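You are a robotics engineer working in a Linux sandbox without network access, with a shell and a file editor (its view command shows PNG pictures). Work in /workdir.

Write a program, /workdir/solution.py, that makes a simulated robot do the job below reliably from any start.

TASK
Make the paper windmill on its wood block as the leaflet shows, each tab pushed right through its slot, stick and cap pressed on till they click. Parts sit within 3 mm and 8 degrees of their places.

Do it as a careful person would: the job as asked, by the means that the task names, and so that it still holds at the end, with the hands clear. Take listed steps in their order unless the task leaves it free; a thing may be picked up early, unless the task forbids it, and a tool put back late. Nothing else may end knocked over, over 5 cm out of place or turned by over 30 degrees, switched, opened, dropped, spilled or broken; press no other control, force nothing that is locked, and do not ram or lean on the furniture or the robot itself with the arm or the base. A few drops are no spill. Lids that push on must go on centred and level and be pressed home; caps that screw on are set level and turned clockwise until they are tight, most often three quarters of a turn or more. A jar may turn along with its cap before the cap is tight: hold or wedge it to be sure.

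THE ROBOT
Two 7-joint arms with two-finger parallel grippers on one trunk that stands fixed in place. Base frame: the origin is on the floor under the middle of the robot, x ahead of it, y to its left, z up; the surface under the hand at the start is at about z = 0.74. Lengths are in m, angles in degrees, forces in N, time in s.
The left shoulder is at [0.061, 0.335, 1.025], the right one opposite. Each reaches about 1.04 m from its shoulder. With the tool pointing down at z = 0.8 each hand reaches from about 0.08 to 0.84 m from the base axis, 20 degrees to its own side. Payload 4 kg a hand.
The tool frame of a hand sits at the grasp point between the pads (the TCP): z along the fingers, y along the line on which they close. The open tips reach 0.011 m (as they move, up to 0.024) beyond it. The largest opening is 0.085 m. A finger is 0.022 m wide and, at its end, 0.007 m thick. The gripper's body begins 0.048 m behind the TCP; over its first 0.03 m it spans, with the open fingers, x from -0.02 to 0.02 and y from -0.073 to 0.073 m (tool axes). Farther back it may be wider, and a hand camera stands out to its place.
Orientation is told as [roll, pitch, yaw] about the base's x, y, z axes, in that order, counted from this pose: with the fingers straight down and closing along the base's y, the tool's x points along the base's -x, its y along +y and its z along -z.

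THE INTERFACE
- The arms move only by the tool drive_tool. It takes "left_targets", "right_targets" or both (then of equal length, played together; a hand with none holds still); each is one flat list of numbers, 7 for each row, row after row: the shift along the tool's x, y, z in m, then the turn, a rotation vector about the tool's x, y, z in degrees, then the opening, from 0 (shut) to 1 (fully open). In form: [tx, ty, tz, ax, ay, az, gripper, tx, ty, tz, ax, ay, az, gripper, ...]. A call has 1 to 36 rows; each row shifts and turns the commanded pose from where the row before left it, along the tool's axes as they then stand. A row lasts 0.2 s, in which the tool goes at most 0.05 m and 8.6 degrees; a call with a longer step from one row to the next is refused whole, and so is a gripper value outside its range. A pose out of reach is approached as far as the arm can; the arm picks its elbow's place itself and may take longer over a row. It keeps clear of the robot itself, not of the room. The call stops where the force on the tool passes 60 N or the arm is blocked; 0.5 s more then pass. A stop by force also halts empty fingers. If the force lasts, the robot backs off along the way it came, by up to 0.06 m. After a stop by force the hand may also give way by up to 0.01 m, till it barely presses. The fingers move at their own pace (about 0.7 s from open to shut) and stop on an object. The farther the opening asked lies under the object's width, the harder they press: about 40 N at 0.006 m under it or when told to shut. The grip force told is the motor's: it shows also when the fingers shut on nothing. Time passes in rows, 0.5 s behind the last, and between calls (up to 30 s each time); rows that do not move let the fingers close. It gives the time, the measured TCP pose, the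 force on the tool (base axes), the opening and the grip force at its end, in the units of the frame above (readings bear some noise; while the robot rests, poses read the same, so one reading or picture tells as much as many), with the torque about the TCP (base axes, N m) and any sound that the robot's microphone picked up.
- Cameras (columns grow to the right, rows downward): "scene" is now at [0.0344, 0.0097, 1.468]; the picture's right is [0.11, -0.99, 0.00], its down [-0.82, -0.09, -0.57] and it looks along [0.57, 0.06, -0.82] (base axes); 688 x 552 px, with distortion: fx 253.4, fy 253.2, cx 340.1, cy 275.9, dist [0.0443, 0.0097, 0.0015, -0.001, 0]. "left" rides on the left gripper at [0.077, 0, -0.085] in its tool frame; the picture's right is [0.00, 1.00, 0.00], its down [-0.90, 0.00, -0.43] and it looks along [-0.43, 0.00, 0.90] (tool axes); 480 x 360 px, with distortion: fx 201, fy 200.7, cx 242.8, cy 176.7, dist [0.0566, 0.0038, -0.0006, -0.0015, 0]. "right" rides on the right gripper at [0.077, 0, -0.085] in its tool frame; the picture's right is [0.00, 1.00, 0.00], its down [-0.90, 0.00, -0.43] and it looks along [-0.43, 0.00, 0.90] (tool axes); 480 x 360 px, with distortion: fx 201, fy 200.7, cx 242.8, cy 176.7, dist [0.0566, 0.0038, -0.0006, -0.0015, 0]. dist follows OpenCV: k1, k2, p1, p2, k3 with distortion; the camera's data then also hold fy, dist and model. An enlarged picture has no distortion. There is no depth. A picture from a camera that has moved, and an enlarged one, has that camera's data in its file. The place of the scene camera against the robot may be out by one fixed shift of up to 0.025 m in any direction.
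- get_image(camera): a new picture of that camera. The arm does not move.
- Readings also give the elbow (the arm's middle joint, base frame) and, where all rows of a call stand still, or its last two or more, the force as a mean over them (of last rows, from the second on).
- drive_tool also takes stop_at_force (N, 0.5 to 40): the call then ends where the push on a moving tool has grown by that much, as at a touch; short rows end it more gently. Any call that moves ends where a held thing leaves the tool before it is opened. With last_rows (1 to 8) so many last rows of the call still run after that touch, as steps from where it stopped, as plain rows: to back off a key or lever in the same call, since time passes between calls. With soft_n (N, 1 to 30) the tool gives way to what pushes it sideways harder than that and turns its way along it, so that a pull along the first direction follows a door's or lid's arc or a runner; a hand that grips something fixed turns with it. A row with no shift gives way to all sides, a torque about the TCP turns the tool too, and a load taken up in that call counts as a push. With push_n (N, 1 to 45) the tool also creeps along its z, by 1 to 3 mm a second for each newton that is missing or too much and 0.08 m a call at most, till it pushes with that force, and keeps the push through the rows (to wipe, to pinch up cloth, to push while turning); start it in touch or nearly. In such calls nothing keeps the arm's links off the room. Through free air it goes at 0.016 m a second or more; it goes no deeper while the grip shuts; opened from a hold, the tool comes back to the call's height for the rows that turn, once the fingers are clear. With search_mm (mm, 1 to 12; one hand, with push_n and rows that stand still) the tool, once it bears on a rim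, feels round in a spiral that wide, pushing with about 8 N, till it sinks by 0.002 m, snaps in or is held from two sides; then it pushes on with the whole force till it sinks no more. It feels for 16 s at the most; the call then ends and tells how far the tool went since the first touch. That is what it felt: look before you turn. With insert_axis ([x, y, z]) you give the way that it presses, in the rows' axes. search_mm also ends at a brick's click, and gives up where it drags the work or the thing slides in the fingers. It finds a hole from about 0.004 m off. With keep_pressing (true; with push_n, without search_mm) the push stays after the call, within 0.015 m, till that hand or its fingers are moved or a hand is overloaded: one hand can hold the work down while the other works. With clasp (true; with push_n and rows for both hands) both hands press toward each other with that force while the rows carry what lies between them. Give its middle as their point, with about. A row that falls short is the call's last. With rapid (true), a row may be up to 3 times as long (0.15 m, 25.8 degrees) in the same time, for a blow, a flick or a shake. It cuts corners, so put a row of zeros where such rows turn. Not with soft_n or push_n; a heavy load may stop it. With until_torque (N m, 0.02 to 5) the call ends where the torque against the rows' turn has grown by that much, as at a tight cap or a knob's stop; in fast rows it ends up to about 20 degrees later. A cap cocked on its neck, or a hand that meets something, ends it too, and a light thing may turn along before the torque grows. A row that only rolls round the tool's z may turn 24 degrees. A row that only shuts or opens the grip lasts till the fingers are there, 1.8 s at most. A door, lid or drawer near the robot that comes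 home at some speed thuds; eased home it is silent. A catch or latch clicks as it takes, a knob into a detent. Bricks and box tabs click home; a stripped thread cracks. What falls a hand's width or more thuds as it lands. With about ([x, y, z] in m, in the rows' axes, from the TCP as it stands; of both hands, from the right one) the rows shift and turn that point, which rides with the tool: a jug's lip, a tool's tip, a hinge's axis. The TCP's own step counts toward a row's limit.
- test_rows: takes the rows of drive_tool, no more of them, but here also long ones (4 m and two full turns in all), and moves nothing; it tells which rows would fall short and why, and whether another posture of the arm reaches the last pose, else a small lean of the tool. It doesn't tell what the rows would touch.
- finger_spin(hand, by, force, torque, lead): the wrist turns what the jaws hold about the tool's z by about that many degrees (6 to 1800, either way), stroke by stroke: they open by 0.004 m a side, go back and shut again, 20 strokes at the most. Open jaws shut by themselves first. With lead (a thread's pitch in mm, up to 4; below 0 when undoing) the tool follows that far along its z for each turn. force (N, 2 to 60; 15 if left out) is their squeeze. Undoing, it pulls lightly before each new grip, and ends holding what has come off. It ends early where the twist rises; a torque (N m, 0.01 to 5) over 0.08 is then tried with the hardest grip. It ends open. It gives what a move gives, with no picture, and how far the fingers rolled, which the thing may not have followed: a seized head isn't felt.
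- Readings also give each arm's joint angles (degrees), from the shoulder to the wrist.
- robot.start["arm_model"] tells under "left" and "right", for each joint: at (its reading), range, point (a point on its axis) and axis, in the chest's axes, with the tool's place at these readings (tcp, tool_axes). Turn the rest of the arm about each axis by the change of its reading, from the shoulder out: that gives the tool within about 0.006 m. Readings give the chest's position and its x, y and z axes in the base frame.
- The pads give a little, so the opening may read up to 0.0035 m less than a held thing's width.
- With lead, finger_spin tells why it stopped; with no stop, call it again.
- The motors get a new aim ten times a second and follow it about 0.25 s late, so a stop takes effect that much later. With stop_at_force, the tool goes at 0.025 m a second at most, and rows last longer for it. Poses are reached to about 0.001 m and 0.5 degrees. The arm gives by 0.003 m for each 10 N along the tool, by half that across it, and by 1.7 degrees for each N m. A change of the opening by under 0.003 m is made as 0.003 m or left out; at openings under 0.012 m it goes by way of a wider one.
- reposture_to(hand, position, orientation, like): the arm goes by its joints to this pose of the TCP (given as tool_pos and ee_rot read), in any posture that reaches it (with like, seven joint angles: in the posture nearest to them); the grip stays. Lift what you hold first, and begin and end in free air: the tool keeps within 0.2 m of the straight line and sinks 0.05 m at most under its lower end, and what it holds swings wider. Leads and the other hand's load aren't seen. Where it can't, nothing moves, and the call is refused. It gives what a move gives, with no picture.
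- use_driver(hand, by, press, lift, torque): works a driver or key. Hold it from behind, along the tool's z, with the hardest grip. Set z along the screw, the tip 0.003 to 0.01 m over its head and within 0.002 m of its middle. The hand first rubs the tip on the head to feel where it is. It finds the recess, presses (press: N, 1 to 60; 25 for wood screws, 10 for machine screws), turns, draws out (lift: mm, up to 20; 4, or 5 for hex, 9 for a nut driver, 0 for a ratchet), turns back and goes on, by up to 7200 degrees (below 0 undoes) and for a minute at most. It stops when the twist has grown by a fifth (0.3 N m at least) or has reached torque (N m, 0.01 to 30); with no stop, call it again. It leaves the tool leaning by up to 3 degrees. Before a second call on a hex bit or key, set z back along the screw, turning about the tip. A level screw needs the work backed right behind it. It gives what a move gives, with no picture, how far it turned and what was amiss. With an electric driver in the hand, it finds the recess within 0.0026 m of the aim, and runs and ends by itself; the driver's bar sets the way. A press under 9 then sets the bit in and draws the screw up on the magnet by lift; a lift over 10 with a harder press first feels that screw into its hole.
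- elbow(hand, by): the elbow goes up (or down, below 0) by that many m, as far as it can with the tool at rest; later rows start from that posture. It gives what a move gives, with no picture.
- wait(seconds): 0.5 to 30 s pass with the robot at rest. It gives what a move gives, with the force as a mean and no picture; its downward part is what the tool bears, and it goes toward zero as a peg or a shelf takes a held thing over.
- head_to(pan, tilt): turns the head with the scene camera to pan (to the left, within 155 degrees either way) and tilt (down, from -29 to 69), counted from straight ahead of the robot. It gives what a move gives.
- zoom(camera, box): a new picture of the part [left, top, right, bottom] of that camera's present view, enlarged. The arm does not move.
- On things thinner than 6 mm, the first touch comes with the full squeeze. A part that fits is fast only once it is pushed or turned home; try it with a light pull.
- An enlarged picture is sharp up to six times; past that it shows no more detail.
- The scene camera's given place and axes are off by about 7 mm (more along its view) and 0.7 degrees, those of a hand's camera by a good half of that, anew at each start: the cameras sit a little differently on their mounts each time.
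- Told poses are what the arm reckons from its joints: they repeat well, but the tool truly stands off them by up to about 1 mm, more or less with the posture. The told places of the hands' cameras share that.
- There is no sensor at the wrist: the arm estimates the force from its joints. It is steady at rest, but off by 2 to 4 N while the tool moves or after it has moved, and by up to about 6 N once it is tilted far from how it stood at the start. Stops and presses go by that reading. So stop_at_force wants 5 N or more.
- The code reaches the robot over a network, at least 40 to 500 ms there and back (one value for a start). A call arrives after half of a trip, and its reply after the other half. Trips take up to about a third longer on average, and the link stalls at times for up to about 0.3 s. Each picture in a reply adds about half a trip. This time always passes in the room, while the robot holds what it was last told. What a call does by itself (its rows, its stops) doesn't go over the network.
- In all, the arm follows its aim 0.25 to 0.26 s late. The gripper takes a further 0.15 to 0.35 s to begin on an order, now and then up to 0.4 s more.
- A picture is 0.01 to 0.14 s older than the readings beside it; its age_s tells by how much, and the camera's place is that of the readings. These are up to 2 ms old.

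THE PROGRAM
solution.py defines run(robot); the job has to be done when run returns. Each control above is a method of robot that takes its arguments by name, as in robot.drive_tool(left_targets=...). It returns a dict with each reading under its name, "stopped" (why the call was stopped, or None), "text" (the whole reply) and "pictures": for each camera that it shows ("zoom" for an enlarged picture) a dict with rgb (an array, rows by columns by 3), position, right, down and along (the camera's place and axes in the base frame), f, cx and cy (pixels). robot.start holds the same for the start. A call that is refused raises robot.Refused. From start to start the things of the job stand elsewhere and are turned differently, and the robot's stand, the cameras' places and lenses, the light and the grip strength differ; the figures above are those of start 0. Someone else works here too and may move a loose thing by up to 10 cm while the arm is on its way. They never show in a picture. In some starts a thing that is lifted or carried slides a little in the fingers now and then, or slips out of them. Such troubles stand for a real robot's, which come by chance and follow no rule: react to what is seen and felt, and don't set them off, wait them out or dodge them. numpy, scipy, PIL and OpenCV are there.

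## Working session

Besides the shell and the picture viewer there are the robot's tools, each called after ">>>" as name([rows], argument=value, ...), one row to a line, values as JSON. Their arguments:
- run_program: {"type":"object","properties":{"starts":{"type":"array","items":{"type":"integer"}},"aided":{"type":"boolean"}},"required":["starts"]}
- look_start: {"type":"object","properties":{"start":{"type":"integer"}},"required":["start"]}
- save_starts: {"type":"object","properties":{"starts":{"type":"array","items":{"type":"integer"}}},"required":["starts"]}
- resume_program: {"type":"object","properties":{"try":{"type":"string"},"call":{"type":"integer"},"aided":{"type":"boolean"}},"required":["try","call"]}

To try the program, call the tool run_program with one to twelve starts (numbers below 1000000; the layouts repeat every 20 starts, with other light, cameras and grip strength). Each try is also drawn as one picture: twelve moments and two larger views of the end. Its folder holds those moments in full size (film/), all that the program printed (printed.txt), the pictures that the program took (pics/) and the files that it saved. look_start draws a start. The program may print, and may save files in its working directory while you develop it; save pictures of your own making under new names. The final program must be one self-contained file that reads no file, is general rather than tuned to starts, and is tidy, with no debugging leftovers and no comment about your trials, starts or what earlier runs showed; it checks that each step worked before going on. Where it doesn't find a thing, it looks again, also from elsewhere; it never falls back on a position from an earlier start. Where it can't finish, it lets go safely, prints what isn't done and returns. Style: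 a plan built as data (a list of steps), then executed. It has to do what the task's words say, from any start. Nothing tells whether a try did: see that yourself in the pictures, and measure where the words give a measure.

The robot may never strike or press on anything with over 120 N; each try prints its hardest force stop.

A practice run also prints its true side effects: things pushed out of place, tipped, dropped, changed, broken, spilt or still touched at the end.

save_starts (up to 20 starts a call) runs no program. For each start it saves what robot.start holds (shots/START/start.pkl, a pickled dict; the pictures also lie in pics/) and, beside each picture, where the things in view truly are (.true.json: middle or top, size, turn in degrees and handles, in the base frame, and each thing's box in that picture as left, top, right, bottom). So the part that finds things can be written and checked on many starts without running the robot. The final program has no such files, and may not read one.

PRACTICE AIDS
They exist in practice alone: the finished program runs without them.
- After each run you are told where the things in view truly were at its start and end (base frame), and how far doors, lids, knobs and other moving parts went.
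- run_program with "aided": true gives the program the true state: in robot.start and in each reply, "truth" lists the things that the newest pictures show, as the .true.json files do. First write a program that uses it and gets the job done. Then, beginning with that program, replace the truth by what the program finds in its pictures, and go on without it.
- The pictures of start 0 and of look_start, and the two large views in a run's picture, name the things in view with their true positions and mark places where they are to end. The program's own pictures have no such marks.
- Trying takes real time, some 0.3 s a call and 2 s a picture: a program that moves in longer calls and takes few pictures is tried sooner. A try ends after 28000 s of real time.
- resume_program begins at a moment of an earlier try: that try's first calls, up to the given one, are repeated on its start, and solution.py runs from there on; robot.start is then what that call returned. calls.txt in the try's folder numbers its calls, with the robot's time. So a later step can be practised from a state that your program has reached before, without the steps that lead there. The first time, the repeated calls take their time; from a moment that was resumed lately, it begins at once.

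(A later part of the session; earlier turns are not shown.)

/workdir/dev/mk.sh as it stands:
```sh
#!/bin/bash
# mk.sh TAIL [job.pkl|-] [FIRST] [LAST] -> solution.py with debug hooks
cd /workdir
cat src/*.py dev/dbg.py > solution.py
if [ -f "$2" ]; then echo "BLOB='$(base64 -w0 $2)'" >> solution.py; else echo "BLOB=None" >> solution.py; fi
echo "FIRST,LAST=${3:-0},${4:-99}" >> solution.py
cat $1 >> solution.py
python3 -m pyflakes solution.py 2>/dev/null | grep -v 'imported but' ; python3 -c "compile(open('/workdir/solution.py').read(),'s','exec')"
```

```bash
cd /workdir; cat src/d_job.py
```

```text
# ---------------------------------------------------------------- the work place

PARKED = Pose(vec(400, -450, 1050), attitude(0, 0, 90), 85.0)
TABLE_HEIGHT = 740.0
# With this lean, a hand's camera looks straight down on what is between the fingertips.
LEAN, PLACING_AZIMUTH = 37.0, 100.0
# A part is taken with one of these leans and put down with the other, which gives it a quarter turn.
TURNING_LEANS, TURNING_BACK = (55.0, -35.0), 5.0


def insist(found, what):
    if found is None:
        raise Failed(f"{what} was not found")
    return found


class Job:
    """The two hands and what has been found out about the work so far."""

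    def __init__(self, robot):
        self.link = Link(robot)
        self.left, self.right = Hand(self.link, "left"), Hand(self.link, "right")
        self.board = self.card = self.hub = self.handle = self.stick = self.pin = None
        self.loose, self.creased, self.shade, self.hold = [], set(), 1, None
        self.handle_height, self.clicks_before = np.inf, 0

    @property
    def clear_height(self):
        return self.board.origin[2] + 105

    def floor_under(self, point):
        """The height of the table or of the fixture under a point."""
        tops = [middle[2] + half[2] for middle, half, azimuth in FIXTURES
                if (np.abs(relative(level_frame(vec(*middle), azimuth), relative(self.board, point))) < np.add(half, 3))[:2].all()]
        return self.board.origin[2] + max([TABLE_TOP, *tops])

    def obstacles(self, floor, apart_from):
        """What stands above the level `floor`, as boxes; a loose part at `apart_from` is left out."""
        boxes = [Box(level_frame(within(self.board, *middle), facing(self.board) + azimuth), half) for middle, half, azimuth in FIXTURES]
        boxes.append(Box(level_frame(self.card.origin - UP * 30, facing(self.card) + 45), (101, 101, 31 + 40 * bool(self.creased))))
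        boxes += [Box(level_frame(part.middle, turn), (9, 3.8, 9)) for part in self.loose for turn in (0, 45, 90, 135)
                  if np.linalg.norm(flat(part.middle - apart_from)) > 12]
        return [box for box in boxes if box.frame.origin[2] + box.half[2] > floor + 0.5]

    def look_down(self, hand, point, rot, radius, distance=175.0):
        """An enlarged picture of a point from straight above it."""
        goal = hand.viewpoint(point + UP * distance, rot, 85.0 if distance > 200 else 60.0)
        near = np.linalg.norm(flat(goal.tip - hand.pose.tip)) < 100 and np.linalg.norm(rotvec_of(rot @ hand.rot.T)) < 10
        hand.travel(goal, -np.inf if near else self.clear_height)
        return hand.look(point, radius)

    def surveys(self):
        """Wide pictures of the place of the loose parts first, then of the rest of the table."""
        for x, y, azimuth in ((0, 200, 90), (30, 230, 130), (0, -20, 90), (0, -240, 90), (-60, 200, 60)):
            eye = within(self.board, x, y, 350)
            self.left.travel(self.left.viewpoint(eye, attitude(azimuth, 14)), self.clear_height)
            view = self.left.snap()
            under = at_height(eye, self.board.origin[2] + BOARD_TOP + 7)
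            self.loose = [Part(kind, middle, None, 0.0) for kind in (BEAD, CAP) for middle, _, _ in blobs(view, kind, under, 280, 1.0)
                          if self.pin is None or np.linalg.norm(flat(view.towards(middle, self.pin[2] + 15) - self.pin)) > 25]
            yield view


def calibrate(hand, card, attitudes, height):
    """Look at the card from several sides, to learn where it is and how the camera sits on the hand."""
    views, guesses = [], []
    for rot in attitudes:
        pose = hand.viewpoint(card.origin, rot)
        _, down, along = hand.eye(pose)[1].T
        hand.travel(shifted(pose, -220 * unit(along - 0.15 * down)), height)
        view = hand.look(card.origin, 85)
        found = find_hub(view, card.origin, 45)
        if found is not None:
            card = turned_nearest(found, facing(card))
            views.append(view)
            guesses.append(card)
    if len(views) < len(attitudes) - 1:
        raise Failed(f"the {hand.side} camera did not see the card")
    card, hand.mount = fit_card(views, guesses, calibrate=True)
    return card


def sight_card(job):
    """Roughly where the card lies, from the head or else from the left hand."""
    near = vec(500, 60, TABLE_HEIGHT - TABLE_TOP)
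    for box in ([190, 190, 490, 380], [100, 130, 400, 370], [290, 130, 590, 370]):
        card = find_hub(View(job.link.call("zoom", camera="scene", box=box)["pictures"]["zoom"]), near, 250)
        if card is not None:
            return card
    for y in (0, 150, -150):
        card = find_hub(job.look_down(job.left, near + vec(0, y, 0), attitude(110, 20), 200, 300), near + vec(0, y, 0), 200)
        if card is not None:
            return card
    raise Failed("the card was not found")


def find_work(job):
    job.right.travel(PARKED)
    card = turned_nearest(sight_card(job), -45)
    job.left.joints.left_bound = card.origin[1] + 440
    job.card = calibrate(job.left, card, [attitude(90, 30, 0), attitude(0, 0, 90), attitude(0, 0, 0), attitude(0, 0, -90), attitude(80, 35)], -np.inf)
    job.board = level_frame(job.card.origin, facing(job.card) + 45)


# ---------------------------------------------------------------- the stick

def see_handle(job, lean):
    handle = job.handle or level_frame(within(job.board, 0, -308, BLOCK_TOP), facing(job.board) - 90)
    for distance, radius in ((175, 45), (260, 90), (175, 45)):
        view = job.look_down(job.left, within(handle, 32, 0), attitude(facing(handle) + 180, lean), radius, distance)
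        found = find_handle(view, handle)
        if found is not None and distance < 200 and np.linalg.norm(found.origin - handle.origin) < 10:
            return found
        handle = found or handle
    raise Failed("the handle was not found")


def stick_on(handle):
    return Frame(within(handle, HANDLE_PEGS[0] - STICK_HOLES[0], 0, STICK_THICK), handle.axes)


def stick_grip(stick, lean, depth):
    """The hand across the stick between its holes, its lowest corner `depth` under the stick's top."""
    rot = attitude(facing(stick) + 180, lean)
    return Pose(within(stick, 30, 0, -depth) + 11 * rot[:, 0], rot, 12.0)


def see_stick(job):
    for view in job.surveys():
        stick = find_stick(view, within(job.board, 0, 165, -12), 130)
        if stick is not None:
            return stick
    raise Failed("the stick was not found")


def set_stick(job):
    """Take the stick and set its holes over the handle's pegs."""
    hand = job.left
    stick = see_stick(job)
    rough = stick_on(level_frame(within(job.board, 0, -308, BLOCK_TOP), facing(job.board) - 90))
    lean = max((15, 20, 25, 30, 35), key=lambda a: min(hand.joints.ease(stick_grip(stick, a, 0), stick_grip(rough, a, 0)), 25) - a / 4)
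    job.handle = job.handle or see_handle(job, lean)
    view = job.look_down(hand, within(stick, 38, 0), attitude(facing(stick) + 180, lean), 40, 165)
    stick = insist(find_holes(view, stick, 12), "the stick")
    note("stick", stick.origin, facing(stick), "lean", lean)
    grip = stick_grip(stick, lean, STICK_THICK + 2)
    hand.settle(shifted(opened(grip, 30), UP * 10))
    hand.bear_down(opened(grip, 30), 3)
    hand.take(grip.gap, 2 * STICK_HALF[1], "the stick")
    held, goal, job.clicks_before = hand.pose, stick_on(job.handle), job.link.clicks
    hand.rise(20, 5)
    for miss in ((0, 0), (0.5, 0), (-0.5, 0)):
        hand.travel(shifted(carrying(held, stick, goal), goal.axes @ vec(0, 36, 22)), goal.origin[2] + 22)
        guess = carried(stick, held, hand.pose)
        stick, held = insist(find_holes(hand.look(within(guess, 38, 0), 35), guess, 8), "the stick in the hand"), hand.pose
        note("in hand", relative(guess, stick.origin), facing(stick) - facing(guess))
        stick = stick._replace(origin=at_height(stick.origin, guess.origin[2]))
        seat = shifted(carrying(held, stick, goal), goal.axes @ vec(*miss, 0))
        hand.settle(shifted(seat, UP * 8))
        left = hand.bear_down(seat)
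        note("stick down", hand.pose.tip - seat.tip, hand.reading("wrist_force"), job.link.clicks)
        if left < 3.9:
            hand.rise(0.5)
            hand.release(28)
            hand.rise(12)
            return
        hand.rise(15, 5)
    raise Failed("the stick did not go over the pegs")


def press_stick(job):
    stick = stick_on(job.handle)
    press_home(job, within(stick, 38, 0), job.left.rot, "the stick")


def locate_pin(job):
    stick = stick_on(job.handle)
    for azimuth in (PLACING_AZIMUTH, PLACING_AZIMUTH + 30):
        job.pin = find_pin(job.look_down(job.left, within(stick, STICK_PIN, 0), attitude(azimuth, LEAN), 30), stick)
        if job.pin is not None:
            note("pin", job.pin, relative(stick, job.pin))
            return
    raise Failed("the pin was not found")


def press_home(job, top, rot, what):
    """Press straight down with the shut fingers until it has clicked; `top` is where the pressed spot ends up."""
    hand, home, lag = job.left, Pose(top + 11 * rot[:, 0], rot, 0.0), np.zeros(3)
    hand.grip(0)
    hand.settle(shifted(home, UP * 8))
    # The arm gives, so each push adds to the one before; their sum is taken back along the same line.
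    for depth in (5, 7, 8.5, 10):
        goal = Pose(home.tip - UP * depth, hand.rot, 0.0)
        stopped = hand.move(goal, goal, goal, step=2.5)
        lag = 0 * lag if stopped else lag + goal.tip - hand.pose.tip
        note("press", depth, hand.pose.tip - home.tip, hand.reading("wrist_force"), job.link.clicks)
        if job.link.clicks > job.clicks_before:
            break
    hand.go(shifted(hand.pose, -lag), shifted(hand.pose, UP * 30 - lag), step=6)
    note("pressed", hand.pose.tip - home.tip)
    if job.link.clicks == job.clicks_before:
        raise Failed(f"{what} did not click")


# ---------------------------------------------------------------- the handle

def handle_pose(job, height, gap=0.0, along=0.0, across=0.0):
    """The right hand near the handle's free end, its lowest corner at that height over the handle's top."""
    rot = attitude(facing(job.handle), 20)
    return Pose(within(job.handle, 150 + along, across, height) + 11 * rot[:, 0], rot, gap)


def lay_handle_back(job):
    """Push the handle against the head of its pocket and work its free end down into the other one."""
    hand = job.right
    hand.go(handle_pose(job, 20), handle_pose(job, 20, 30), step=8)
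    hand.settle(handle_pose(job, -3, 30))
    hand.grip(4)
    hand.go(*(handle_pose(job, height, 4, along, across) for height, along, across in
              ((-3, -9, 0), (-9, -9, 0), (-9, -9, 4), (-9, -9, -4), (-9, -9, 0), (-6, -3, 0))), step=1.5)
    hand.release(30)
    hand.rise(30)


def hold_handle(job):
    """Press the handle into its pockets, since a side push on the pin would lever it out; feel that it lies in them."""
    hand = job.right
    for _ in range(3):
        if not hand.pressing:
            hand.travel(handle_pose(job, 9), job.clear_height)
            hand.press(8)
        job.handle_height = min(job.handle_height, hand.pose.tip[2])
        note("handle", hand.pose.tip - handle_pose(job, 0).tip, hand.pose.tip[2] - job.handle_height, hand.reading("wrist_force"))
        if hand.pose.tip[2] < job.handle_height + 1.8:
            return
        let_handle_go(job)
        lay_handle_back(job)
    raise Failed("the handle has come out of its pocket")


def let_handle_go(job):
    if job.right.pressing:
        job.right.rise(35, 6)


# ---------------------------------------------------------------- the beads and the cap

def part_grip(job, part, azimuth, lean, back=0.0, lift=0.0):
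    """The hand on a part, its lowest corner `back` from the part's middle towards the wrist."""
    rot, side = attitude(azimuth, lean), np.sign(lean)
    corner = at_height(part.middle, job.floor_under(part.middle) + part.kind.bare + lift) + side * back * heading(azimuth)
    return Pose(corner + side * 11 * rot[:, 0], rot, part.kind.width - 6)


def best_grip(job, part, stances, backs=(0, 3, 6)):
    """Among these (azimuth, lean), the grip with most room for hand and arm: (merit, pose, azimuth, lean)."""
    boxes, rated = job.obstacles(job.floor_under(part.middle), part.middle), []
    for azimuth, lean in stances:
        grips = {(back, lift): part_grip(job, part, azimuth, lean, back, lift) for back in backs for lift in (0, 2.5)}
        room, grip = max(((min(clearance(opened(grip, part.kind.width + 10), boxes), 4) - (back - backs[0]) / 6 - lift / 3, grip)
                          for (back, lift), grip in grips.items()), key=lambda rating: rating[0])
        ease = job.left.joints.ease(grip, shifted(grip, UP * 60))
        rated.append((min(room, ease / 4) + min(ease, 30) / 30 - abs(wrap(azimuth - PLACING_AZIMUTH)) / 400, grip, azimuth, lean))
    return max(rated, key=lambda rating: rating[0])


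def upright_grip(job, part):
    return best_grip(job, part, [(azimuth, LEAN) for azimuth in range(-180, 180, 15)])


def inspect(job, part):
    """Look at a part from straight above, to learn exactly where and how it stands."""
    rot, near = upright_grip(job, part)[1].rot, part.middle
    for radius in (28, 60, 28):
        near = at_height(near, job.floor_under(near) + 8)
        view = job.look_down(job.left, near, rot, radius)
        found = blobs(view, part.kind, near, radius, 0.25)
        if found and radius < 30 and np.linalg.norm(found[0][0] - near) < 8:
            seen = insist(describe(view, part.kind, found[0][0]), f"the {part.kind.name}")
            height = part.kind.width if seen.stance == "lying" else part.kind.height
            return seen._replace(middle=at_height(seen.middle, job.floor_under(seen.middle) + height / 2))
        near = found[0][0] if found else near
    raise Failed(f"the {part.kind.name} was not found")


def find_part(job, kind):
    """The loose part of this kind that is easiest to take."""
    for _ in job.surveys():
        found = [part for part in job.loose if part.kind is kind]
        if found:
            return inspect(job, max(found, key=lambda part: upright_grip(job, part)[0]))
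    raise Failed(f"the {kind.name} was not found")


def take(job, part, grip):
    """Shut the fingers on a part and lift it."""
    hand, ready = job.left, opened(grip, part.kind.width + 10)
    near = np.linalg.norm(flat(ready.tip - hand.pose.tip)) < 30 and np.linalg.norm(rotvec_of(ready.rot @ hand.rot.T)) < 5
    hand.travel(shifted(ready, UP * 20), -np.inf if near else job.clear_height)
    if hand.feel(ready, step=4):
        raise Failed(f"something is in the way beside the {part.kind.name}")
    hand.settle(ready)
    hand.take(grip.gap, part.kind.width, f"the {part.kind.name}")
    note("take", hand.pose.tip - grip.tip, hand.width)
    hand.rise(30)
    return hand.taken_at


def turning_place(job, part):
    """A free spot on the board, and an azimuth, at which the hand can lean far either way."""
    rated = []
    for x, y in product((-90, 0, 90), (-160, 215, 265)):
        spot = part._replace(middle=within(job.board, x, y, BOARD_TOP + 8))
        boxes = job.obstacles(spot.middle[2] - 8, part.middle)
        for azimuth in range(0, 360, 30):
            grips = [opened(part_grip(job, spot, azimuth, lean, TURNING_BACK), 45) for lean in TURNING_LEANS]
            if min(clearance(grip, boxes) for grip in grips) > 8 and clearance(Pose(spot.middle, DOWNWARD, 20.0), boxes) > 8:
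                rated.append((min(job.left.joints.ease(*grips), 25) - np.linalg.norm(spot.middle - part.middle) / 100, spot, azimuth))
    if not rated:
        raise Failed(f"there is no room to turn the {part.kind.name} over")
    return max(rated, key=lambda rating: rating[0])[1:]


def stand_up(job, part):
    """Turn a part over, a quarter turn at a time, until it stands upright."""
    hand, known = job.left, None
    for _ in range(6):
        if part.stance == "upright":
            return part
        azimuths = range(0, 360, 15) if part.stance != "lying" else (part.azimuth, part.azimuth + 180)
        stances = [(a, lean) for a in azimuths for lean in TURNING_LEANS
                   if known is None or part.stance != "lying" or heading(a) @ known * lean > 0]
        merit, grip, _, lean = best_grip(job, part, stances, (TURNING_BACK,))
        end_lean = sum(TURNING_LEANS) - lean
        if merit < 1:
            merit, grip, _, lean = best_grip(job, part, [(a, lean) for a in azimuths for lean in (10, 25)])
            end_lean = lean
        spot, azimuth = turning_place(job, part)
        note("turn", merit, lean, end_lean, spot.middle, azimuth)
        held = take(job, part, grip)
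        rot = attitude(azimuth, end_lean)
        down = Pose(spot.middle + rot @ held.rot.T @ (held.tip - part.middle), rot, held.gap)
        drop = max(part.kind.height, part.kind.width) / 2
        low = min(outline(down)[:, 2].min(), spot.middle[2] - drop)
        down = shifted(down, UP * (job.floor_under(spot.middle) - low))
        hand.travel(shifted(down, UP * 6), job.clear_height)
        hand.feel(shifted(down, -UP * 3), 8)
        hand.rise(1)
        hand.release(part.kind.width + 10)
        hand.rise(30)
        turn = rot @ held.rot.T
        known = turn @ (-UP if part.stance == "upside down" else known) if part.stance == "upside down" or known is not None else None
        part = inspect(job, spot)
    raise Failed(f"the {part.kind.name} could not be stood upright")


def see_held(job, part, held):
    """Where the middle of the part in the hand now is."""
    hand = job.left
    guess = carried(level_frame(part.middle, 0), held, hand.pose).origin
    top = guess + UP * (part.kind.height / 2 - 1)
    found = blobs(hand.look(top, 22), part.kind, top, 16, 0.15)
    if not found or not hand.holds(part.kind.width):
        raise Failed(f"the {part.kind.name} has slipped out of the fingers")
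    note("held", found[0][0] - top, found[0][1].sum() * 0.15 ** 2)
    return at_height(found[0][0], guess[2])


def on_pin(job, view, kind, rest):
    """Whether such a part is seen on the pin; its middle tells where the pin now stands."""
    top = job.pin + UP * (rest + kind.height - 1)
    found = [middle for middle, _, _ in blobs(view, kind, top, 16, 0.2) if np.linalg.norm(middle - top) < 3.5]
    note("on pin", [(b[0] - top, b[1].sum() * 0.04) for b in blobs(view, kind, top, 16, 0.2)])
    job.pin = at_height(found[0], job.pin[2]) if found else job.pin
    return bool(found)


def thread_part(job, kind, rest):
    """Put a part on the pin; its foot ends `rest` above the stick."""
    hand, job.clicks_before = job.left, job.link.clicks
    part = stand_up(job, find_part(job, kind))
    held = take(job, part, upright_grip(job, part)[1])
    seat = job.pin + UP * (rest + kind.height / 2)
    entry = PIN_LENGTH - rest
    rot = attitude(PLACING_AZIMUTH, LEAN)
    goal = Pose(seat + rot @ held.rot.T @ (held.tip - part.middle), rot, held.gap)
    hand.travel(shifted(goal, UP * (entry + 8)), job.clear_height)
    hand.settle(shifted(goal, UP * (entry + 6)))
    goal = shifted(hand.pose, seat - see_held(job, part, held))
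    hand.settle(shifted(goal, UP * (entry + 2)))
    left = hand.bear_down(shifted(goal, UP * (entry - 5)))
    note("entered", left, hand.pose.tip - goal.tip - UP * entry, hand.reading("wrist_force"))
    if left > 3:
        raise Failed(f"the {kind.name} did not go on the pin")
    touched = hand.feel(shifted(hand.pose, UP * (goal.tip[2] + 1.3 - hand.pose.tip[2])), 12, 3)
    note("down", touched, hand.pose.tip - goal.tip, hand.reading("wrist_force"), job.link.clicks)
    hand.release(kind.width + 5)
    hand.rise(45)
    if not on_pin(job, hand.look(seat, 22), kind, rest):
        raise Failed(f"the {kind.name} is not on the pin")
```

```bash
cd /workdir; cat src/e_card.py src/z_plan.py dev/dbg.py dev/t1.py dev/x7.py
```

```text
# ---------------------------------------------------------------- the card onto the pin

# The card is pinched at this point of its rim, on the strip that does not fold.
PINCH_AT, PINCH_DEPTH, PINCH_TILT = (113.6, -25.9), 16.0, 10.0


def under_rim(card, azimuth, tilt, depth, lift):
    """The open hand lying nearly level, its lower finger `depth` under the card's rim and raising it by `lift`."""
    rot = attitude(azimuth, 90 - tilt, 90)
    upward = rot[:, 1] * np.sign(rot[2, 1])
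    rim = within(card, *PINCH_AT, lift - CARD_THICK) - heading(azimuth) * lift ** 2 / 330
    return Pose(rim + rot[:, 2] * depth + upward * 10, rot, 20.0)


def see_card(job, hand, view, guess, level=True):
    """The card's frame from one picture."""
    found = insist(find_hub(view, guess.origin, 25), "the card")
    guess = Frame(found.origin, turned(UP * wrap(facing(found) - facing(guess), 90)) @ guess.axes)
    return fit_card([view], [guess], level=level)[0]


def take_card(job):
    """Slip a finger under the card's rim, raise the rim until the hand lies in the card's plane, and pinch it."""
    hand = job.right
    card = job.card = see_card(job, job.left, job.look_down(job.left, job.card.origin, attitude(PLACING_AZIMUTH, 25), 85, 240), job.card)
    note("card", card.origin - job.board.origin, facing(card))
    card = card._replace(origin=at_height(card.origin, job.board.origin[2]))
    job.left.travel(shifted(job.left.pose, vec(0, 100, 100)))
    azimuth = facing(card) - 33
    entry = under_rim(card, azimuth, 33, PINCH_DEPTH + 3, -1.5)
    hand.travel(shifted(entry, 36 * heading(azimuth) + UP * 15), job.clear_height + 20)
    hand.settle(shifted(entry, 36 * heading(azimuth)))
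    hand.go(entry, step=8)
    hand.go(*(under_rim(card, azimuth, 33 + s * (PINCH_TILT - 33), PINCH_DEPTH + 3 - 3 * s, 25 * s) for s in (0.25, 0.5, 0.75, 1, 1)), step=3, turn=3)
    hand.take(0, CARD_THICK, "the card")
    note("pinch", hand.width, hand.reading("wrist_force"))
    axes = turned(heading(azimuth + 90) * -PINCH_TILT) @ card.axes
    return Frame(hand.pose.tip - hand.rot[:, 2] * (PINCH_DEPTH + 1) - axes @ vec(*PINCH_AT, -CARD_THICK / 2), axes)


def overlook(job):
    """A picture from high above the pin, where the left hand is clear of the card."""
    job.left.travel(job.left.viewpoint(job.pin + UP * 290, attitude(PLACING_AZIMUTH, LEAN), 60.0))


def thread_card(job):
    """Bring the card's hole over the pin under the left hand's camera, and slide it about on the pin until it drops."""
    hand = job.right
    overlook(job)
    if not on_pin(job, job.left.look(job.pin, 20), BEAD, 0.0):
        raise Failed("the first bead is not on the pin")
    top, card, held = job.pin + UP * PIN_LENGTH, take_card(job), hand.pose
    goal = carrying(held, card, Frame(top + UP * 12, turned(UP * wrap(facing(job.board) - 55 - facing(card))) @ card.axes))
    hand.rise(30, 6)
    hand.go(*(pose._replace(tip=at_height(pose.tip, top[2] + 65)) for pose in (held, goal)), goal, step=25, turn=4)
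    overlook(job)

    def sight():
        guess = carried(card, held, hand.pose)
        seen = see_card(job, job.left, job.left.look(guess.origin, 85), guess, level=False)
        note("card in hand", seen.origin - guess.origin, rotvec_of(seen.axes @ guess.axes.T), seen.origin - top)
        return seen, hand.pose

    for height in (5, 2):
        card, held = sight()
        hand.settle(shifted(held, top + UP * height - card.origin))
    hand.bear_down(shifted(held, top - UP * 7 - card.origin))
    for miss in [np.zeros(3)] * 2 + [radius * heading(azimuth) for radius in (1.3, 2.4) for azimuth in range(0, 360, 90)]:
        card, held = sight()
        if card.origin[2] < top[2] - 3.5:
            break
        hand.go(*[shifted(held, flat(top + miss - card.origin))] * 2, step=1)
    else:
        raise Failed("the card did not go on the pin")
    hand.go(shifted(hand.pose, -UP * 5), step=1.5)
    hand.release(14)
    hand.go(shifted(hand.pose, -flat(hand.rot[:, 2]) * 45), step=5)
    hand.rise(70)
    job.card = level_frame(job.pin + UP * BEAD_REST, facing(card))


def see_threaded_card(job):
    overlook(job)
    card = see_card(job, job.left, job.left.look(job.card.origin, 85), job.card, level=False)
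    note("card left", card.origin - job.card.origin, rotvec_of(card.axes @ job.card.axes.T))
    if np.linalg.norm(card.origin - job.card.origin) > 5:
        raise Failed("the card does not lie on the bead")
    job.card = level_frame(at_height(card.origin, job.card.origin[2]), facing(card))


# ---------------------------------------------------------------- the plan

Step = namedtuple("Step", "what action arguments")
TRIES = 4

PLAN = [
    Step("find the card and the board", find_work, ()),
    Step("set the stick on the handle's pegs", set_stick, ()),
    Step("press the stick on", press_stick, ()),
    Step("find the pin", locate_pin, ()),
    Step("hold the handle down", hold_handle, ()),
    Step("put the first bead on the pin", thread_part, (BEAD, 0.0)),
    Step("let the handle go", let_handle_go, ()),
    Step("put the card on the pin", thread_card, ()),
    Step("feel that the handle lies in its pockets", hold_handle, ()),
    Step("see that the card lies on the bead", see_threaded_card, ()),
    Step("measure the card on the pin", measure_card, ()),
    *(Step(f"fold vane {number + 1} and push its tab through its slot", fold_vane, (number,)) for number in range(4)),
    Step("turn the wheel to stand as on the leaflet", true_up, ()),
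    Step("hold the handle down again", hold_handle, ()),
    Step("find the pin in the wheel", see_wheel, ()),
    Step("put the second bead on the pin", thread_part, (BEAD, BEAD_REST)),
    Step("put the cap on the pin", thread_part, (CAP, CAP_REST)),
    Step("press the cap on", press_cap, ()),
    Step("let the handle go again", let_handle_go, ()),
    Step("check the windmill", check_windmill, ()),
]


def let_go(job, hands):
    """Put back what these hands still hold, and lift them off the work."""
    for hand in hands:
        try:
            if hand.pressing:
                hand.ease_off()
            if hand.taken_at is not None and hand.width > hand.gap + 0.5:
                hand.travel(shifted(hand.taken_at, UP * 8), job.clear_height)
                hand.bear_down(shifted(hand.taken_at, UP * 1), 2)
            if hand.taken_at is not None:
                hand.release(hand.gap + 16)
                hand.go(drawn_back(hand.pose, 35), step=6)
            if job.board is not None and hand.pose.tip[2] < job.clear_height - 5:
                hand.rise(job.clear_height - hand.pose.tip[2], 20)
        except Failed as trouble:
            print(f"While letting go: {trouble}.")


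def perform(job, step):
    for _ in range(TRIES):
        try:
            step.action(job, *step.arguments)
            return True
        except Failed as trouble:
            print(f"Trying to {step.what}: {trouble}.")
            let_go(job, [hand for hand in (job.right, job.left) if not hand.pressing])
    return False


def run(robot):
    job = Job(robot)
    for index, step in enumerate(PLAN):
        if not perform(job, step):
            let_go(job, (job.right, job.left))
            print("Not done: " + "; ".join(left.what for left in PLAN[index:]) + ".")
            return
    print("The windmill is finished.")

# ---- development hooks (not part of the final program)
import pickle, os, time
from PIL import Image
_count=[0]; TAG=['']
_call=Link.call
def _logged(self, control, **a):
    r=_call(self, control, **a); _count[0]+=1
    for k,p in (r.get('pictures') or {}).items():
        side=a.get('camera','scene')
        tool=Rotation.from_euler("xyz", self.readings[side+'_ee_rot'], degrees=True).as_matrix() @ DOWNWARD if side!='scene' else np.eye(3)
        os.makedirs('v',exist_ok=True)
        pickle.dump(dict(pic=p,tool=tool,side=side,read={k:v for k,v in self.readings.items() if k!='pictures'}),open('v/%03d_%s.pkl'%(_count[0],TAG[0]),'wb'))
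    if control in ('drive_tool','reposture_to','elbow','wait'):
        R=self.readings
        with open('log.txt','a') as f:
            for h in ('left','right'):
                if h+'_targets' in a or a.get('hand')==h: print(_count[0],TAG[0],R['t'],h[0],len(a.get(h+'_targets',[]))//7,np.round(1000*np.array(R[h+'_tool_pos']),1),R[h+'_ee_rot'],'w',R[h+'_grip_width'],'F',R[h+'_wrist_force'],'J',np.round(R[h+'_joint angles']).astype(int),'E',np.round(1000*np.array(R[h+'_elbow'])).astype(int),r.get('stopped') or '',*[l for l in r['text'].splitlines() if l.startswith('heard')],file=f)
    if r.get('stopped'): print('   call',_count[0],r['stopped'][:90])
    return r
Link.call=_logged
def truth(link,name,all=False):
    o=[t for t in link.readings.get('truth',[]) if t['name']==name]
    return o if all else (o[0] if o else None)
def state(h):
    r=h.link.readings
    print('  ',h.side,'t',r['t'],'tip',h.pose.tip.round(1),'w',round(h.width,1),'F',h.reading('wrist_force'),'J',h.reading('joint angles').round().astype(int))
np.set_printoptions(linewidth=200,suppress=True,precision=2)
def note(*a):
    with open('notes.txt','a') as f: print('#%d'%_count[0],*[round(float(x),2) if isinstance(x,(float,np.floating)) else x for x in a],file=f)
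_print=print
def print(*a,**k):
    if 'file' not in k: note(*a)
    _print(*a,**k)
_settle=Hand.settle
def _s(self,goal):
    n=_count[0]; _settle(self,goal)
    if not self.is_at(goal,1.3): note('settle',_count[0]-n,self.pose.tip-goal.tip,rotvec_of(self.rot@goal.rot.T))
Hand.settle=_s
import base64
def save_job(job,name):
    d={k:(tuple(v) if isinstance(v,(Frame,Hold)) else v) for k,v in job.__dict__.items() if k not in('link','left','right','loose')}
    d={k:('F',v) if isinstance(job.__dict__[k],Frame) else ('V',v) for k,v in d.items()}
    d['_h']={h.side:(h.mount,h.gap,h.joints.__dict__) for h in (job.left,job.right)}; d['_p']=(job.left.pressing,job.right.pressing,job.link.clicks)
    d['_pics']={k:{a:b for a,b in p.items() if a!='rgb'} for k,p in job.link.robot.start['pictures'].items()}
    d['_start']={k:job.link.robot.start[k] for k in ('arm_model','chest position')}; d['_n']=_count[0]; d['_read']={k:v for k,v in job.link.readings.items() if k!='pictures'}
    pickle.dump(d,open('job_%s.pkl'%name,'wb')); note('== saved',name,'t',job.link.readings['t'])
def load_job(robot,blob):
    d=pickle.loads(base64.b64decode(blob)); robot.start.update({**d.pop('_read'),**robot.start,**d.pop('_start')}); robot.start['pictures']=d.pop('_pics'); _count[0]=d.pop('_n')
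    job=Job(robot); job.left.pressing,job.right.pressing,job.link.clicks=d.pop('_p',(False,False,0))
    for side,(m,g,j) in d.pop('_h').items(): h=getattr(job,side); h.mount,h.gap=m,g; h.joints.__dict__.update(j)
    for k,(t,v) in d.items(): setattr(job,k,Frame(*v) if t=='F' else v)
    return job
def hinges(job,tag):
    l=job.link.readings; d={t['name']:t for t in l.get('truth',[])}
    n=('first','second','third','fourth')[job.now]
    g=lambda k:d.get('windmill card %s %s'%(n,k),{}).get('now')
    c=d.get('windmill card',{})
    note(str(tag)[:14],*([g('vane'),g('tip'),'tilt',c.get('tilt')] if d else []),'F',round(float(np.linalg.norm(l['right_wrist_force'])),1),'clicks',job.link.clicks,'L',l['left_wrist_force'])
import traceback
_perform=perform
def run(robot):
    job=load_job(robot,BLOB) if BLOB else Job(robot)
    for i in range(FIRST,min(LAST,len(PLAN)-1)+1):
        TAG[0]='s%d'%i
        try: ok=perform(job,PLAN[i])
        except Exception: print(traceback.format_exc()[-700:]); return
        if not ok: print('NOT DONE',PLAN[i].what); return
        save_job(job,'s%d'%i)
    print('FINISHED')
# practice drop: the fingers open in the n-th moving call after a take
import traceback
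def arm_drop(job,side,nth,row):
    hand=getattr(job,side); inner=Link.call; seen=[0]
    def call(self,control,**a):
        key=side+'_targets'
        if control=='drive_tool' and key in a and hand.taken_at is not None and seen[0]<nth:
            seen[0]+=1
            if seen[0]==nth:
                rows=np.array(a[key]).reshape(-1,7); r=min(row,len(rows)-1); rows=rows[:r+4]; rows[r:,6]=0.5
                a[key]=[float(x) for x in rows.ravel()]; reply=inner(self,control,**a); hand.grip(hand.gap)
                note('DROP row',r,hand.pose.tip-job.board.origin)
                return {**reply,'stopped':'stopped in row %d: the held thing left the tool'%r}
        return inner(self,control,**a)
    Link.call=call
def run(robot):
    job=Job(robot); rng=np.random.default_rng(int(abs(robot.start['left_tool_pos'][0])*1e4)+int(abs(robot.start['right_tool_pos'][1])*1e4))
    TAG[0]='s0'; perform(job,PLAN[0]); TAG[0]='s1'
    try:
        if WHAT=='stick':
            arm_drop(job,'left',2,int(rng.integers(0,9)))
            try: set_stick(job)
            except Failed as e: print(e)
        else:
            job.pin=within(job.board,0,-240,17); global on_pin; on_pin=lambda *a:True
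            arm_drop(job,'right',2,int(rng.integers(0,14)))
            try: thread_card(job)
            except Failed as e: print(e)
        let_go(job,(job.right,job.left)); job.right.travel(PARKED,job.clear_height); TAG[0]='after'; save_job(job,'drop')
        for _,v in zip(range(3),job.surveys()): pass
    except Exception: print(traceback.format_exc()[-700:])
```

```bash
cd /workdir; cat src/f_fold.py
```

```text
# ---------------------------------------------------------------- turning the card on the pin

# Each vane is folded while its cut points this way.
STATION = -70.0
# How the left hand holds the card down: its lean, its force, and how far it stands from the pin towards the station.
# Folded vanes must pass under it, or a tab must pass by it, or it must keep the card from tipping over backwards.
Hold = namedtuple("Hold", "lean force forward")
FOR_TURNING, FOR_FOLDING, FOR_SEATING = Hold(30.0, 10.0, -2.0), Hold(40.0, 22.0, -2.0), Hold(40.0, 22.0, 2.0)


def clamp_pose(job, hold):
    """The left fingers on the card either side of the pin, leaning back to leave the way to the slot free."""
    rot = attitude(STATION + 180, hold.lean, 0)
    return Pose(job.card.origin + hold.forward * heading(STATION) - 11 * rot[:, 0], rot, 9.0)


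def stand_by(job):
    """The left hand beside the card, out of the right camera's way."""
    job.left.travel(shifted(clamp_pose(job, FOR_FOLDING), heading(STATION + 180) * 110 + UP * 90), job.clear_height)


def hold_down(job, hold):
    """Press the card onto the bead; half folded, it would tip over if it were left alone."""
    hand, clamp = job.left, clamp_pose(job, hold)
    if hand.pressing and job.hold == hold:
        return
    if hand.pressing:
        hand.ease_off()
        hand.go(clamp, clamp, turn=2.5)
    else:
        stand_by(job)
        hand.brace_for(drawn_back(clamp, 50), clamp, clamp_pose(job, FOR_FOLDING))
        hand.go(drawn_back(clamp, 50), step=30, turn=4)
        hand.settle(drawn_back(clamp, 3))
    job.hold = hold
    hand.press(hold.force)
    note("clamp", hand.pose.tip - clamp.tip, hand.reading("wrist_force"), hand.width, hand.angles.round(), hand.joints.steadiness(hand.angles))
    if not hand.pressing:
        raise Failed("the left hand did not get the card pressed down")


def let_up(job):
    if job.left.pressing:
        job.left.ease_off()
        job.left.go(drawn_back(opened(job.left.pose, 13), 3), drawn_back(opened(job.left.pose, 13), 45), step=8)
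    stand_by(job)


def measure_card(job):
    """The right hand learns how its camera sits, and where the card lies."""
    let_up(job)
    let_handle_go(job)
    attitudes = [attitude(-85, 40, 180), attitude(-110, 25, 135), attitude(-100, 10, 45), attitude(-70, 30, 90)]
    hub = calibrate(job.right, job.card, attitudes, -np.inf)
    job.shade = np.sign(strips_seen(job.right.look(hub.origin, 100), hub, 5))
    job.hub = hub._replace(origin=hub.origin - UP * 0.5)
    note("hub", job.hub.origin - job.card.origin, facing(job.hub) - facing(job.card), job.right.mount, job.shade)


def see_hub(job):
    """Measure the card with the right hand's camera, from the posture in which that hand folds."""
    hand, middle = job.right, job.hub.origin + 15 * heading(STATION)
    pose = hand.viewpoint(middle, attitude(STATION, 30, 90), 60.0)
    _, down, along = hand.eye(pose)[1].T
    hand.travel(shifted(pose, -220 * unit(along - 0.15 * down)), middle[2] + 70)
    view = hand.look(middle, 100)
    wheel = insist(find_wheel(view, job.hub, job.shade), "the card on the pin")
    job.hub = level_frame(wheel.origin, facing(wheel))
    job.card = job.card._replace(axes=job.hub.axes)
    return view, wheel


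def see_vane(job, number):
    view, wheel = see_hub(job)
    return view, quarter_turned(wheel, number)


def push_round(job, by):
    """Turn the card by pushing the edge of a strip with the shut fingers."""
    hand = job.right
    number = round(wrap(-110 - by / 2 - facing(job.hub)) / 90) % 4
    u, v, normal = (112, -27.5, -45) if by > 0 else (105, -1, 90) if number in job.creased else (107, 32.5, 45)

    def pusher(angle, clear=0.0):
        frame = level_frame(job.hub.origin, facing(job.hub) + 90 * number + angle)
        azimuth = facing(frame) + wrap(normal - 90, 180)
        return Pose(within(frame, *(vec(u, v) + (11 + clear) * polar(normal)), -6.5), attitude(azimuth, 12, 90), 0.0)

    hand.travel(shifted(pusher(0, 8), UP * 14), job.hub.origin[2] + 60)
    hand.go(pusher(0, 8), step=8)
    hand.go(*(pusher(angle) for angle in np.linspace(0, by, int(abs(by) / 6) + 2)), pusher(by), pusher(by, 8), step=8)
    job.hub = level_frame(job.hub.origin, facing(job.hub) + by / 2)
    hand.go(shifted(hand.pose, UP * 65), step=25)


def turn_card(job, azimuth):
    """Turn the card until its first vane points that way."""
    for _ in range(8):
        see_hub(job)
        by = wrap(azimuth - facing(job.hub))
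        note("to turn", by)
        if abs(by) < 4:
            return
        push_round(job, np.clip(by, -100, 100))
    raise Failed("the card did not turn as far as it should")


# ---------------------------------------------------------------- folding

# The ends of the pads are rounded, so they hold a fold as if they were this much farther apart.
PAD_ROUNDING = 1.7
# Angles of the vane, of its tip and of the hand, on the way to the slot and on into it.
TO_THE_SLOT = [(48, 153, 31), (54, 157, 28), (60, 158, 24), (66, 157.5, 22)]
INTO_THE_SLOT = [(69, 156, 20), (72, 154.5, 18), (75, 153.5, 16), (78, 153, 15), (80, 153, 14), (82, 153, 13)]
# From these angles of the vane on, its tab is right through the slot, and so tight in it that it does not creep back.
THROUGH_ANGLE, WEDGED_ANGLE = 77.0, 82.5


def jaws(vane, corner, gap, tilt, finger, v=15.0):
    """The hand astride a fold, with the end of one pad (finger -1 is the inner, 1 the outer) at corner = (u, z)."""
    u, z = corner - finger * gap / 2 * polar(-tilt)
    return Pose(within(vane, u, v, z), attitude(facing(vane), tilt, 90), gap)


def jaws_round(vane, vane_angle, tip_angle, tilt, width):
    """The hand that holds the vane and its tip at these angles: the inner pad's end on the tip, the outer pad on the vane."""
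    along, off, closing = polar(vane_angle + tip_angle), polar(vane_angle + tip_angle - 90), polar(-tilt)
    span = width + PAD_ROUNDING
    if vane_angle <= 90 - tilt:
        reach = (span - CARD_THICK + CARD_THICK / 2 * off @ closing) / -(along @ closing)
    else:
        outside = polar(vane_angle - 90)
        reach = (CARD_THICK / 2 * (1 - off @ outside) - span * closing @ outside) / (along @ outside)
    return jaws(vane, ridge_of(vane_angle) + reach * along + CARD_THICK / 2 * off + PAD_ROUNDING / 2 * closing, width, tilt, -1)


def flatten(job, vane):
    """Smooth out a vane whose creases have gone wrong."""
    job.right.go(*(jaws(vane, vec(u, z), 0, 30, 0, 30) for u, z in ((35, 105), (35, 60), (72, 4), (112, 4), (112, 50))), step=8)


def crease(job, vane):
    """Bend the tip up and then the vane, each from below with the outer finger."""
    hand, tip_hinge, hinge = job.right, vec(VANE_HINGE + VANE_LENGTH, 5), vec(VANE_HINGE, 0)

    def outer(v, *corners):
        return [jaws(vane, np.array(corner), 60, 35, 1, v) for corner in corners]

    hand.go(*outer(15, (140, 40), (137, -14)), step=25)
    hand.go(*outer(15, (122, -14), (121.5, -1.5), *(tip_hinge + 50 * polar(t) - 14 * polar(55) for t in (20, 35, 55)),
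                   *(tip_hinge + 36 * polar(t) for t in (75, 95, 115, 125))), step=7)
    hinges(job, "A")
    # For the vane the hand moves aside, so that the raised tab passes by the gripper's body.
    hand.go(*outer(15, *(tip_hinge + 36 * polar(t) for t in (100, 75))), *outer(25, (94, 10)), *outer(36, (83, -7)), step=10)
    hand.go(*outer(36, (72, -7), (69, 0), *(hinge + 32 * polar(t) - 12 * polar(55) for t in (30, 55)),
                   *(hinge + 21 * polar(t) for t in (75, 99))), step=6)
    hinges(job, "B")
    hand.go(*outer(36, (65, 17), (95, 25), (95, 65)), step=14)
    hinges(job, "C-")


def tuck(job, vane):
    """Roll the tip inwards between the jaws until its tab clicks into the slot."""
    hand, before = job.right, job.link.clicks
    hand.go(*(jaws(vane, vec(u, z), 60, 35, -1) for u, z in ((85, 90), (80, 55))), step=14)
    hand.go(*(jaws(vane, vec(u, z), gap, 35, -1) for u, z, gap in ((72, 55, 45), (45, 55, 45), (33, 45, 45), (30, 35, 45), (35, 29, 35))),
            jaws_round(vane, 44, 135, 35, 24), *[jaws_round(vane, 44, 147, 33, 14)] * 3, step=6)
    hinges(job, "C")
    width = hand.width
    for shapes in (TO_THE_SLOT, *([shape] for shape in INTO_THE_SLOT)):
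        poses = [jaws_round(vane, *shape, width)._replace(gap=hand.gap) for shape in shapes]
        hand.go(*poses, poses[-1], step=2.5)
        hinges(job, (shapes[-1], width))
        if job.link.clicks > before:
            break
    clear = opened(hand.pose, 34)
    hand.go(clear, clear, clear, shifted(clear, -50 * clear.rot[:, 2] + 8 * vane.axes[:, 0]), step=12)
    if job.link.clicks == before:
        raise Failed("the tab did not click into its slot")


def seat(job, vane, depth):
    """Push the ridge towards the hub with the shut fingertips, which drives the tab on."""
    def tips(u, z):
        return jaws(vane, vec(u, z), 0, 45, 0, 22)

    # The push runs down towards the bead, so that it does not tip the card.
    end = tips(depth, 32.5 - 0.35 * (53 - depth))
    job.right.travel(tips(70, 62))
    job.right.go(*[tips(68, 39)] * 2, tips(62, 35.6), step=12)
    job.right.go(end, end, end, step=2)
    hinges(job, "seat %.1f" % depth)
    note("   at", relative(vane, job.right.pose.tip), job.right.reading("wrist_force") @ vane.axes, job.left.reading("wrist_force"))
    job.right.go(tips(61, 38), tips(66, 67), step=8)


def fold_vane(job, number):
    """Bring a vane to the station, fold it, and drive its tab right through the slot."""
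    job.now = number
    hold_down(job, FOR_TURNING)
    turn_card(job, STATION - 90 * number)
    hold_down(job, FOR_FOLDING)
    seen = see_vane(job, number)
    if not fold_angle(*seen):
        if not stands_creased(*seen):
            if number in job.creased:
                flatten(job, quarter_turned(job.hub, number))
            job.creased.add(number)
            crease(job, quarter_turned(job.hub, number))
            if not stands_creased(*see_vane(job, number)):
                raise Failed("the creases did not take")
        tuck(job, quarter_turned(job.hub, number))
    hold_down(job, FOR_SEATING)
    for depth in (39, 37, 35):
        seat(job, quarter_turned(job.hub, number), depth)
        angle = fold_angle(*see_vane(job, number))
        hinges(job, "seen %.1f" % angle)
        if angle == 0:
            raise Failed("the tab has come out of its slot")
        if angle >= WEDGED_ANGLE:
            return
    if angle < THROUGH_ANGLE:
        raise Failed("the tab did not go right through its slot")


# ---------------------------------------------------------------- finishing

def loose_tabs(angles, least=THROUGH_ANGLE - 2):
    note("angles", angles)
    return np.flatnonzero(angles < least).tolist()


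def true_up(job):
    """Turn the wheel to stand as on the leaflet, and fold again any vane whose tab has worked loose."""
    for least in (WEDGED_ANGLE - 3, THROUGH_ANGLE - 2, THROUGH_ANGLE - 2):
        let_up(job)
        turn_card(job, facing(job.board) - 45)
        loose = loose_tabs(fold_angles(*see_hub(job)), least)
        if not loose:
            return
        for number in loose:
            fold_vane(job, number)
    raise Failed("the tabs do not stay in their slots")


def see_wheel(job):
    """Look straight down on the folded wheel, whose middle is where the pin now stands."""
    view = job.look_down(job.left, job.card.origin, attitude(PLACING_AZIMUTH, LEAN), 100, 230)
    job.card = insist(find_wheel(view, job.card, job.shade), "the wheel")
    job.pin = at_height(job.card.origin, job.pin[2])
    return view


def press_cap(job):
    press_home(job, job.pin + UP * (CAP_REST + 1 + CAP.height), attitude(PLACING_AZIMUTH, LEAN), "the cap")


def check_windmill(job):
    """See that the cap and the tabs are in place and the wheel stands as it should, and take the hands away."""
    view = see_wheel(job)
    if loose_tabs(fold_angles(view, job.card)):
        raise Failed("a tab is out of its slot")
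    if not on_pin(job, view, CAP, CAP_REST):
        raise Failed("the cap is not on the pin")
    let_up(job)
    if abs(wrap(facing(job.board) - 45 - facing(job.card))) > 5:
        turn_card(job, facing(job.board) - 45)
    job.right.travel(PARKED, job.clear_height)
```

```bash
cd /workdir; dev/mk.sh dev/t1.py - 0 99; rm -rf /tmp/src_043; cp -r src /tmp/src_043
```

```text
(no output)
```

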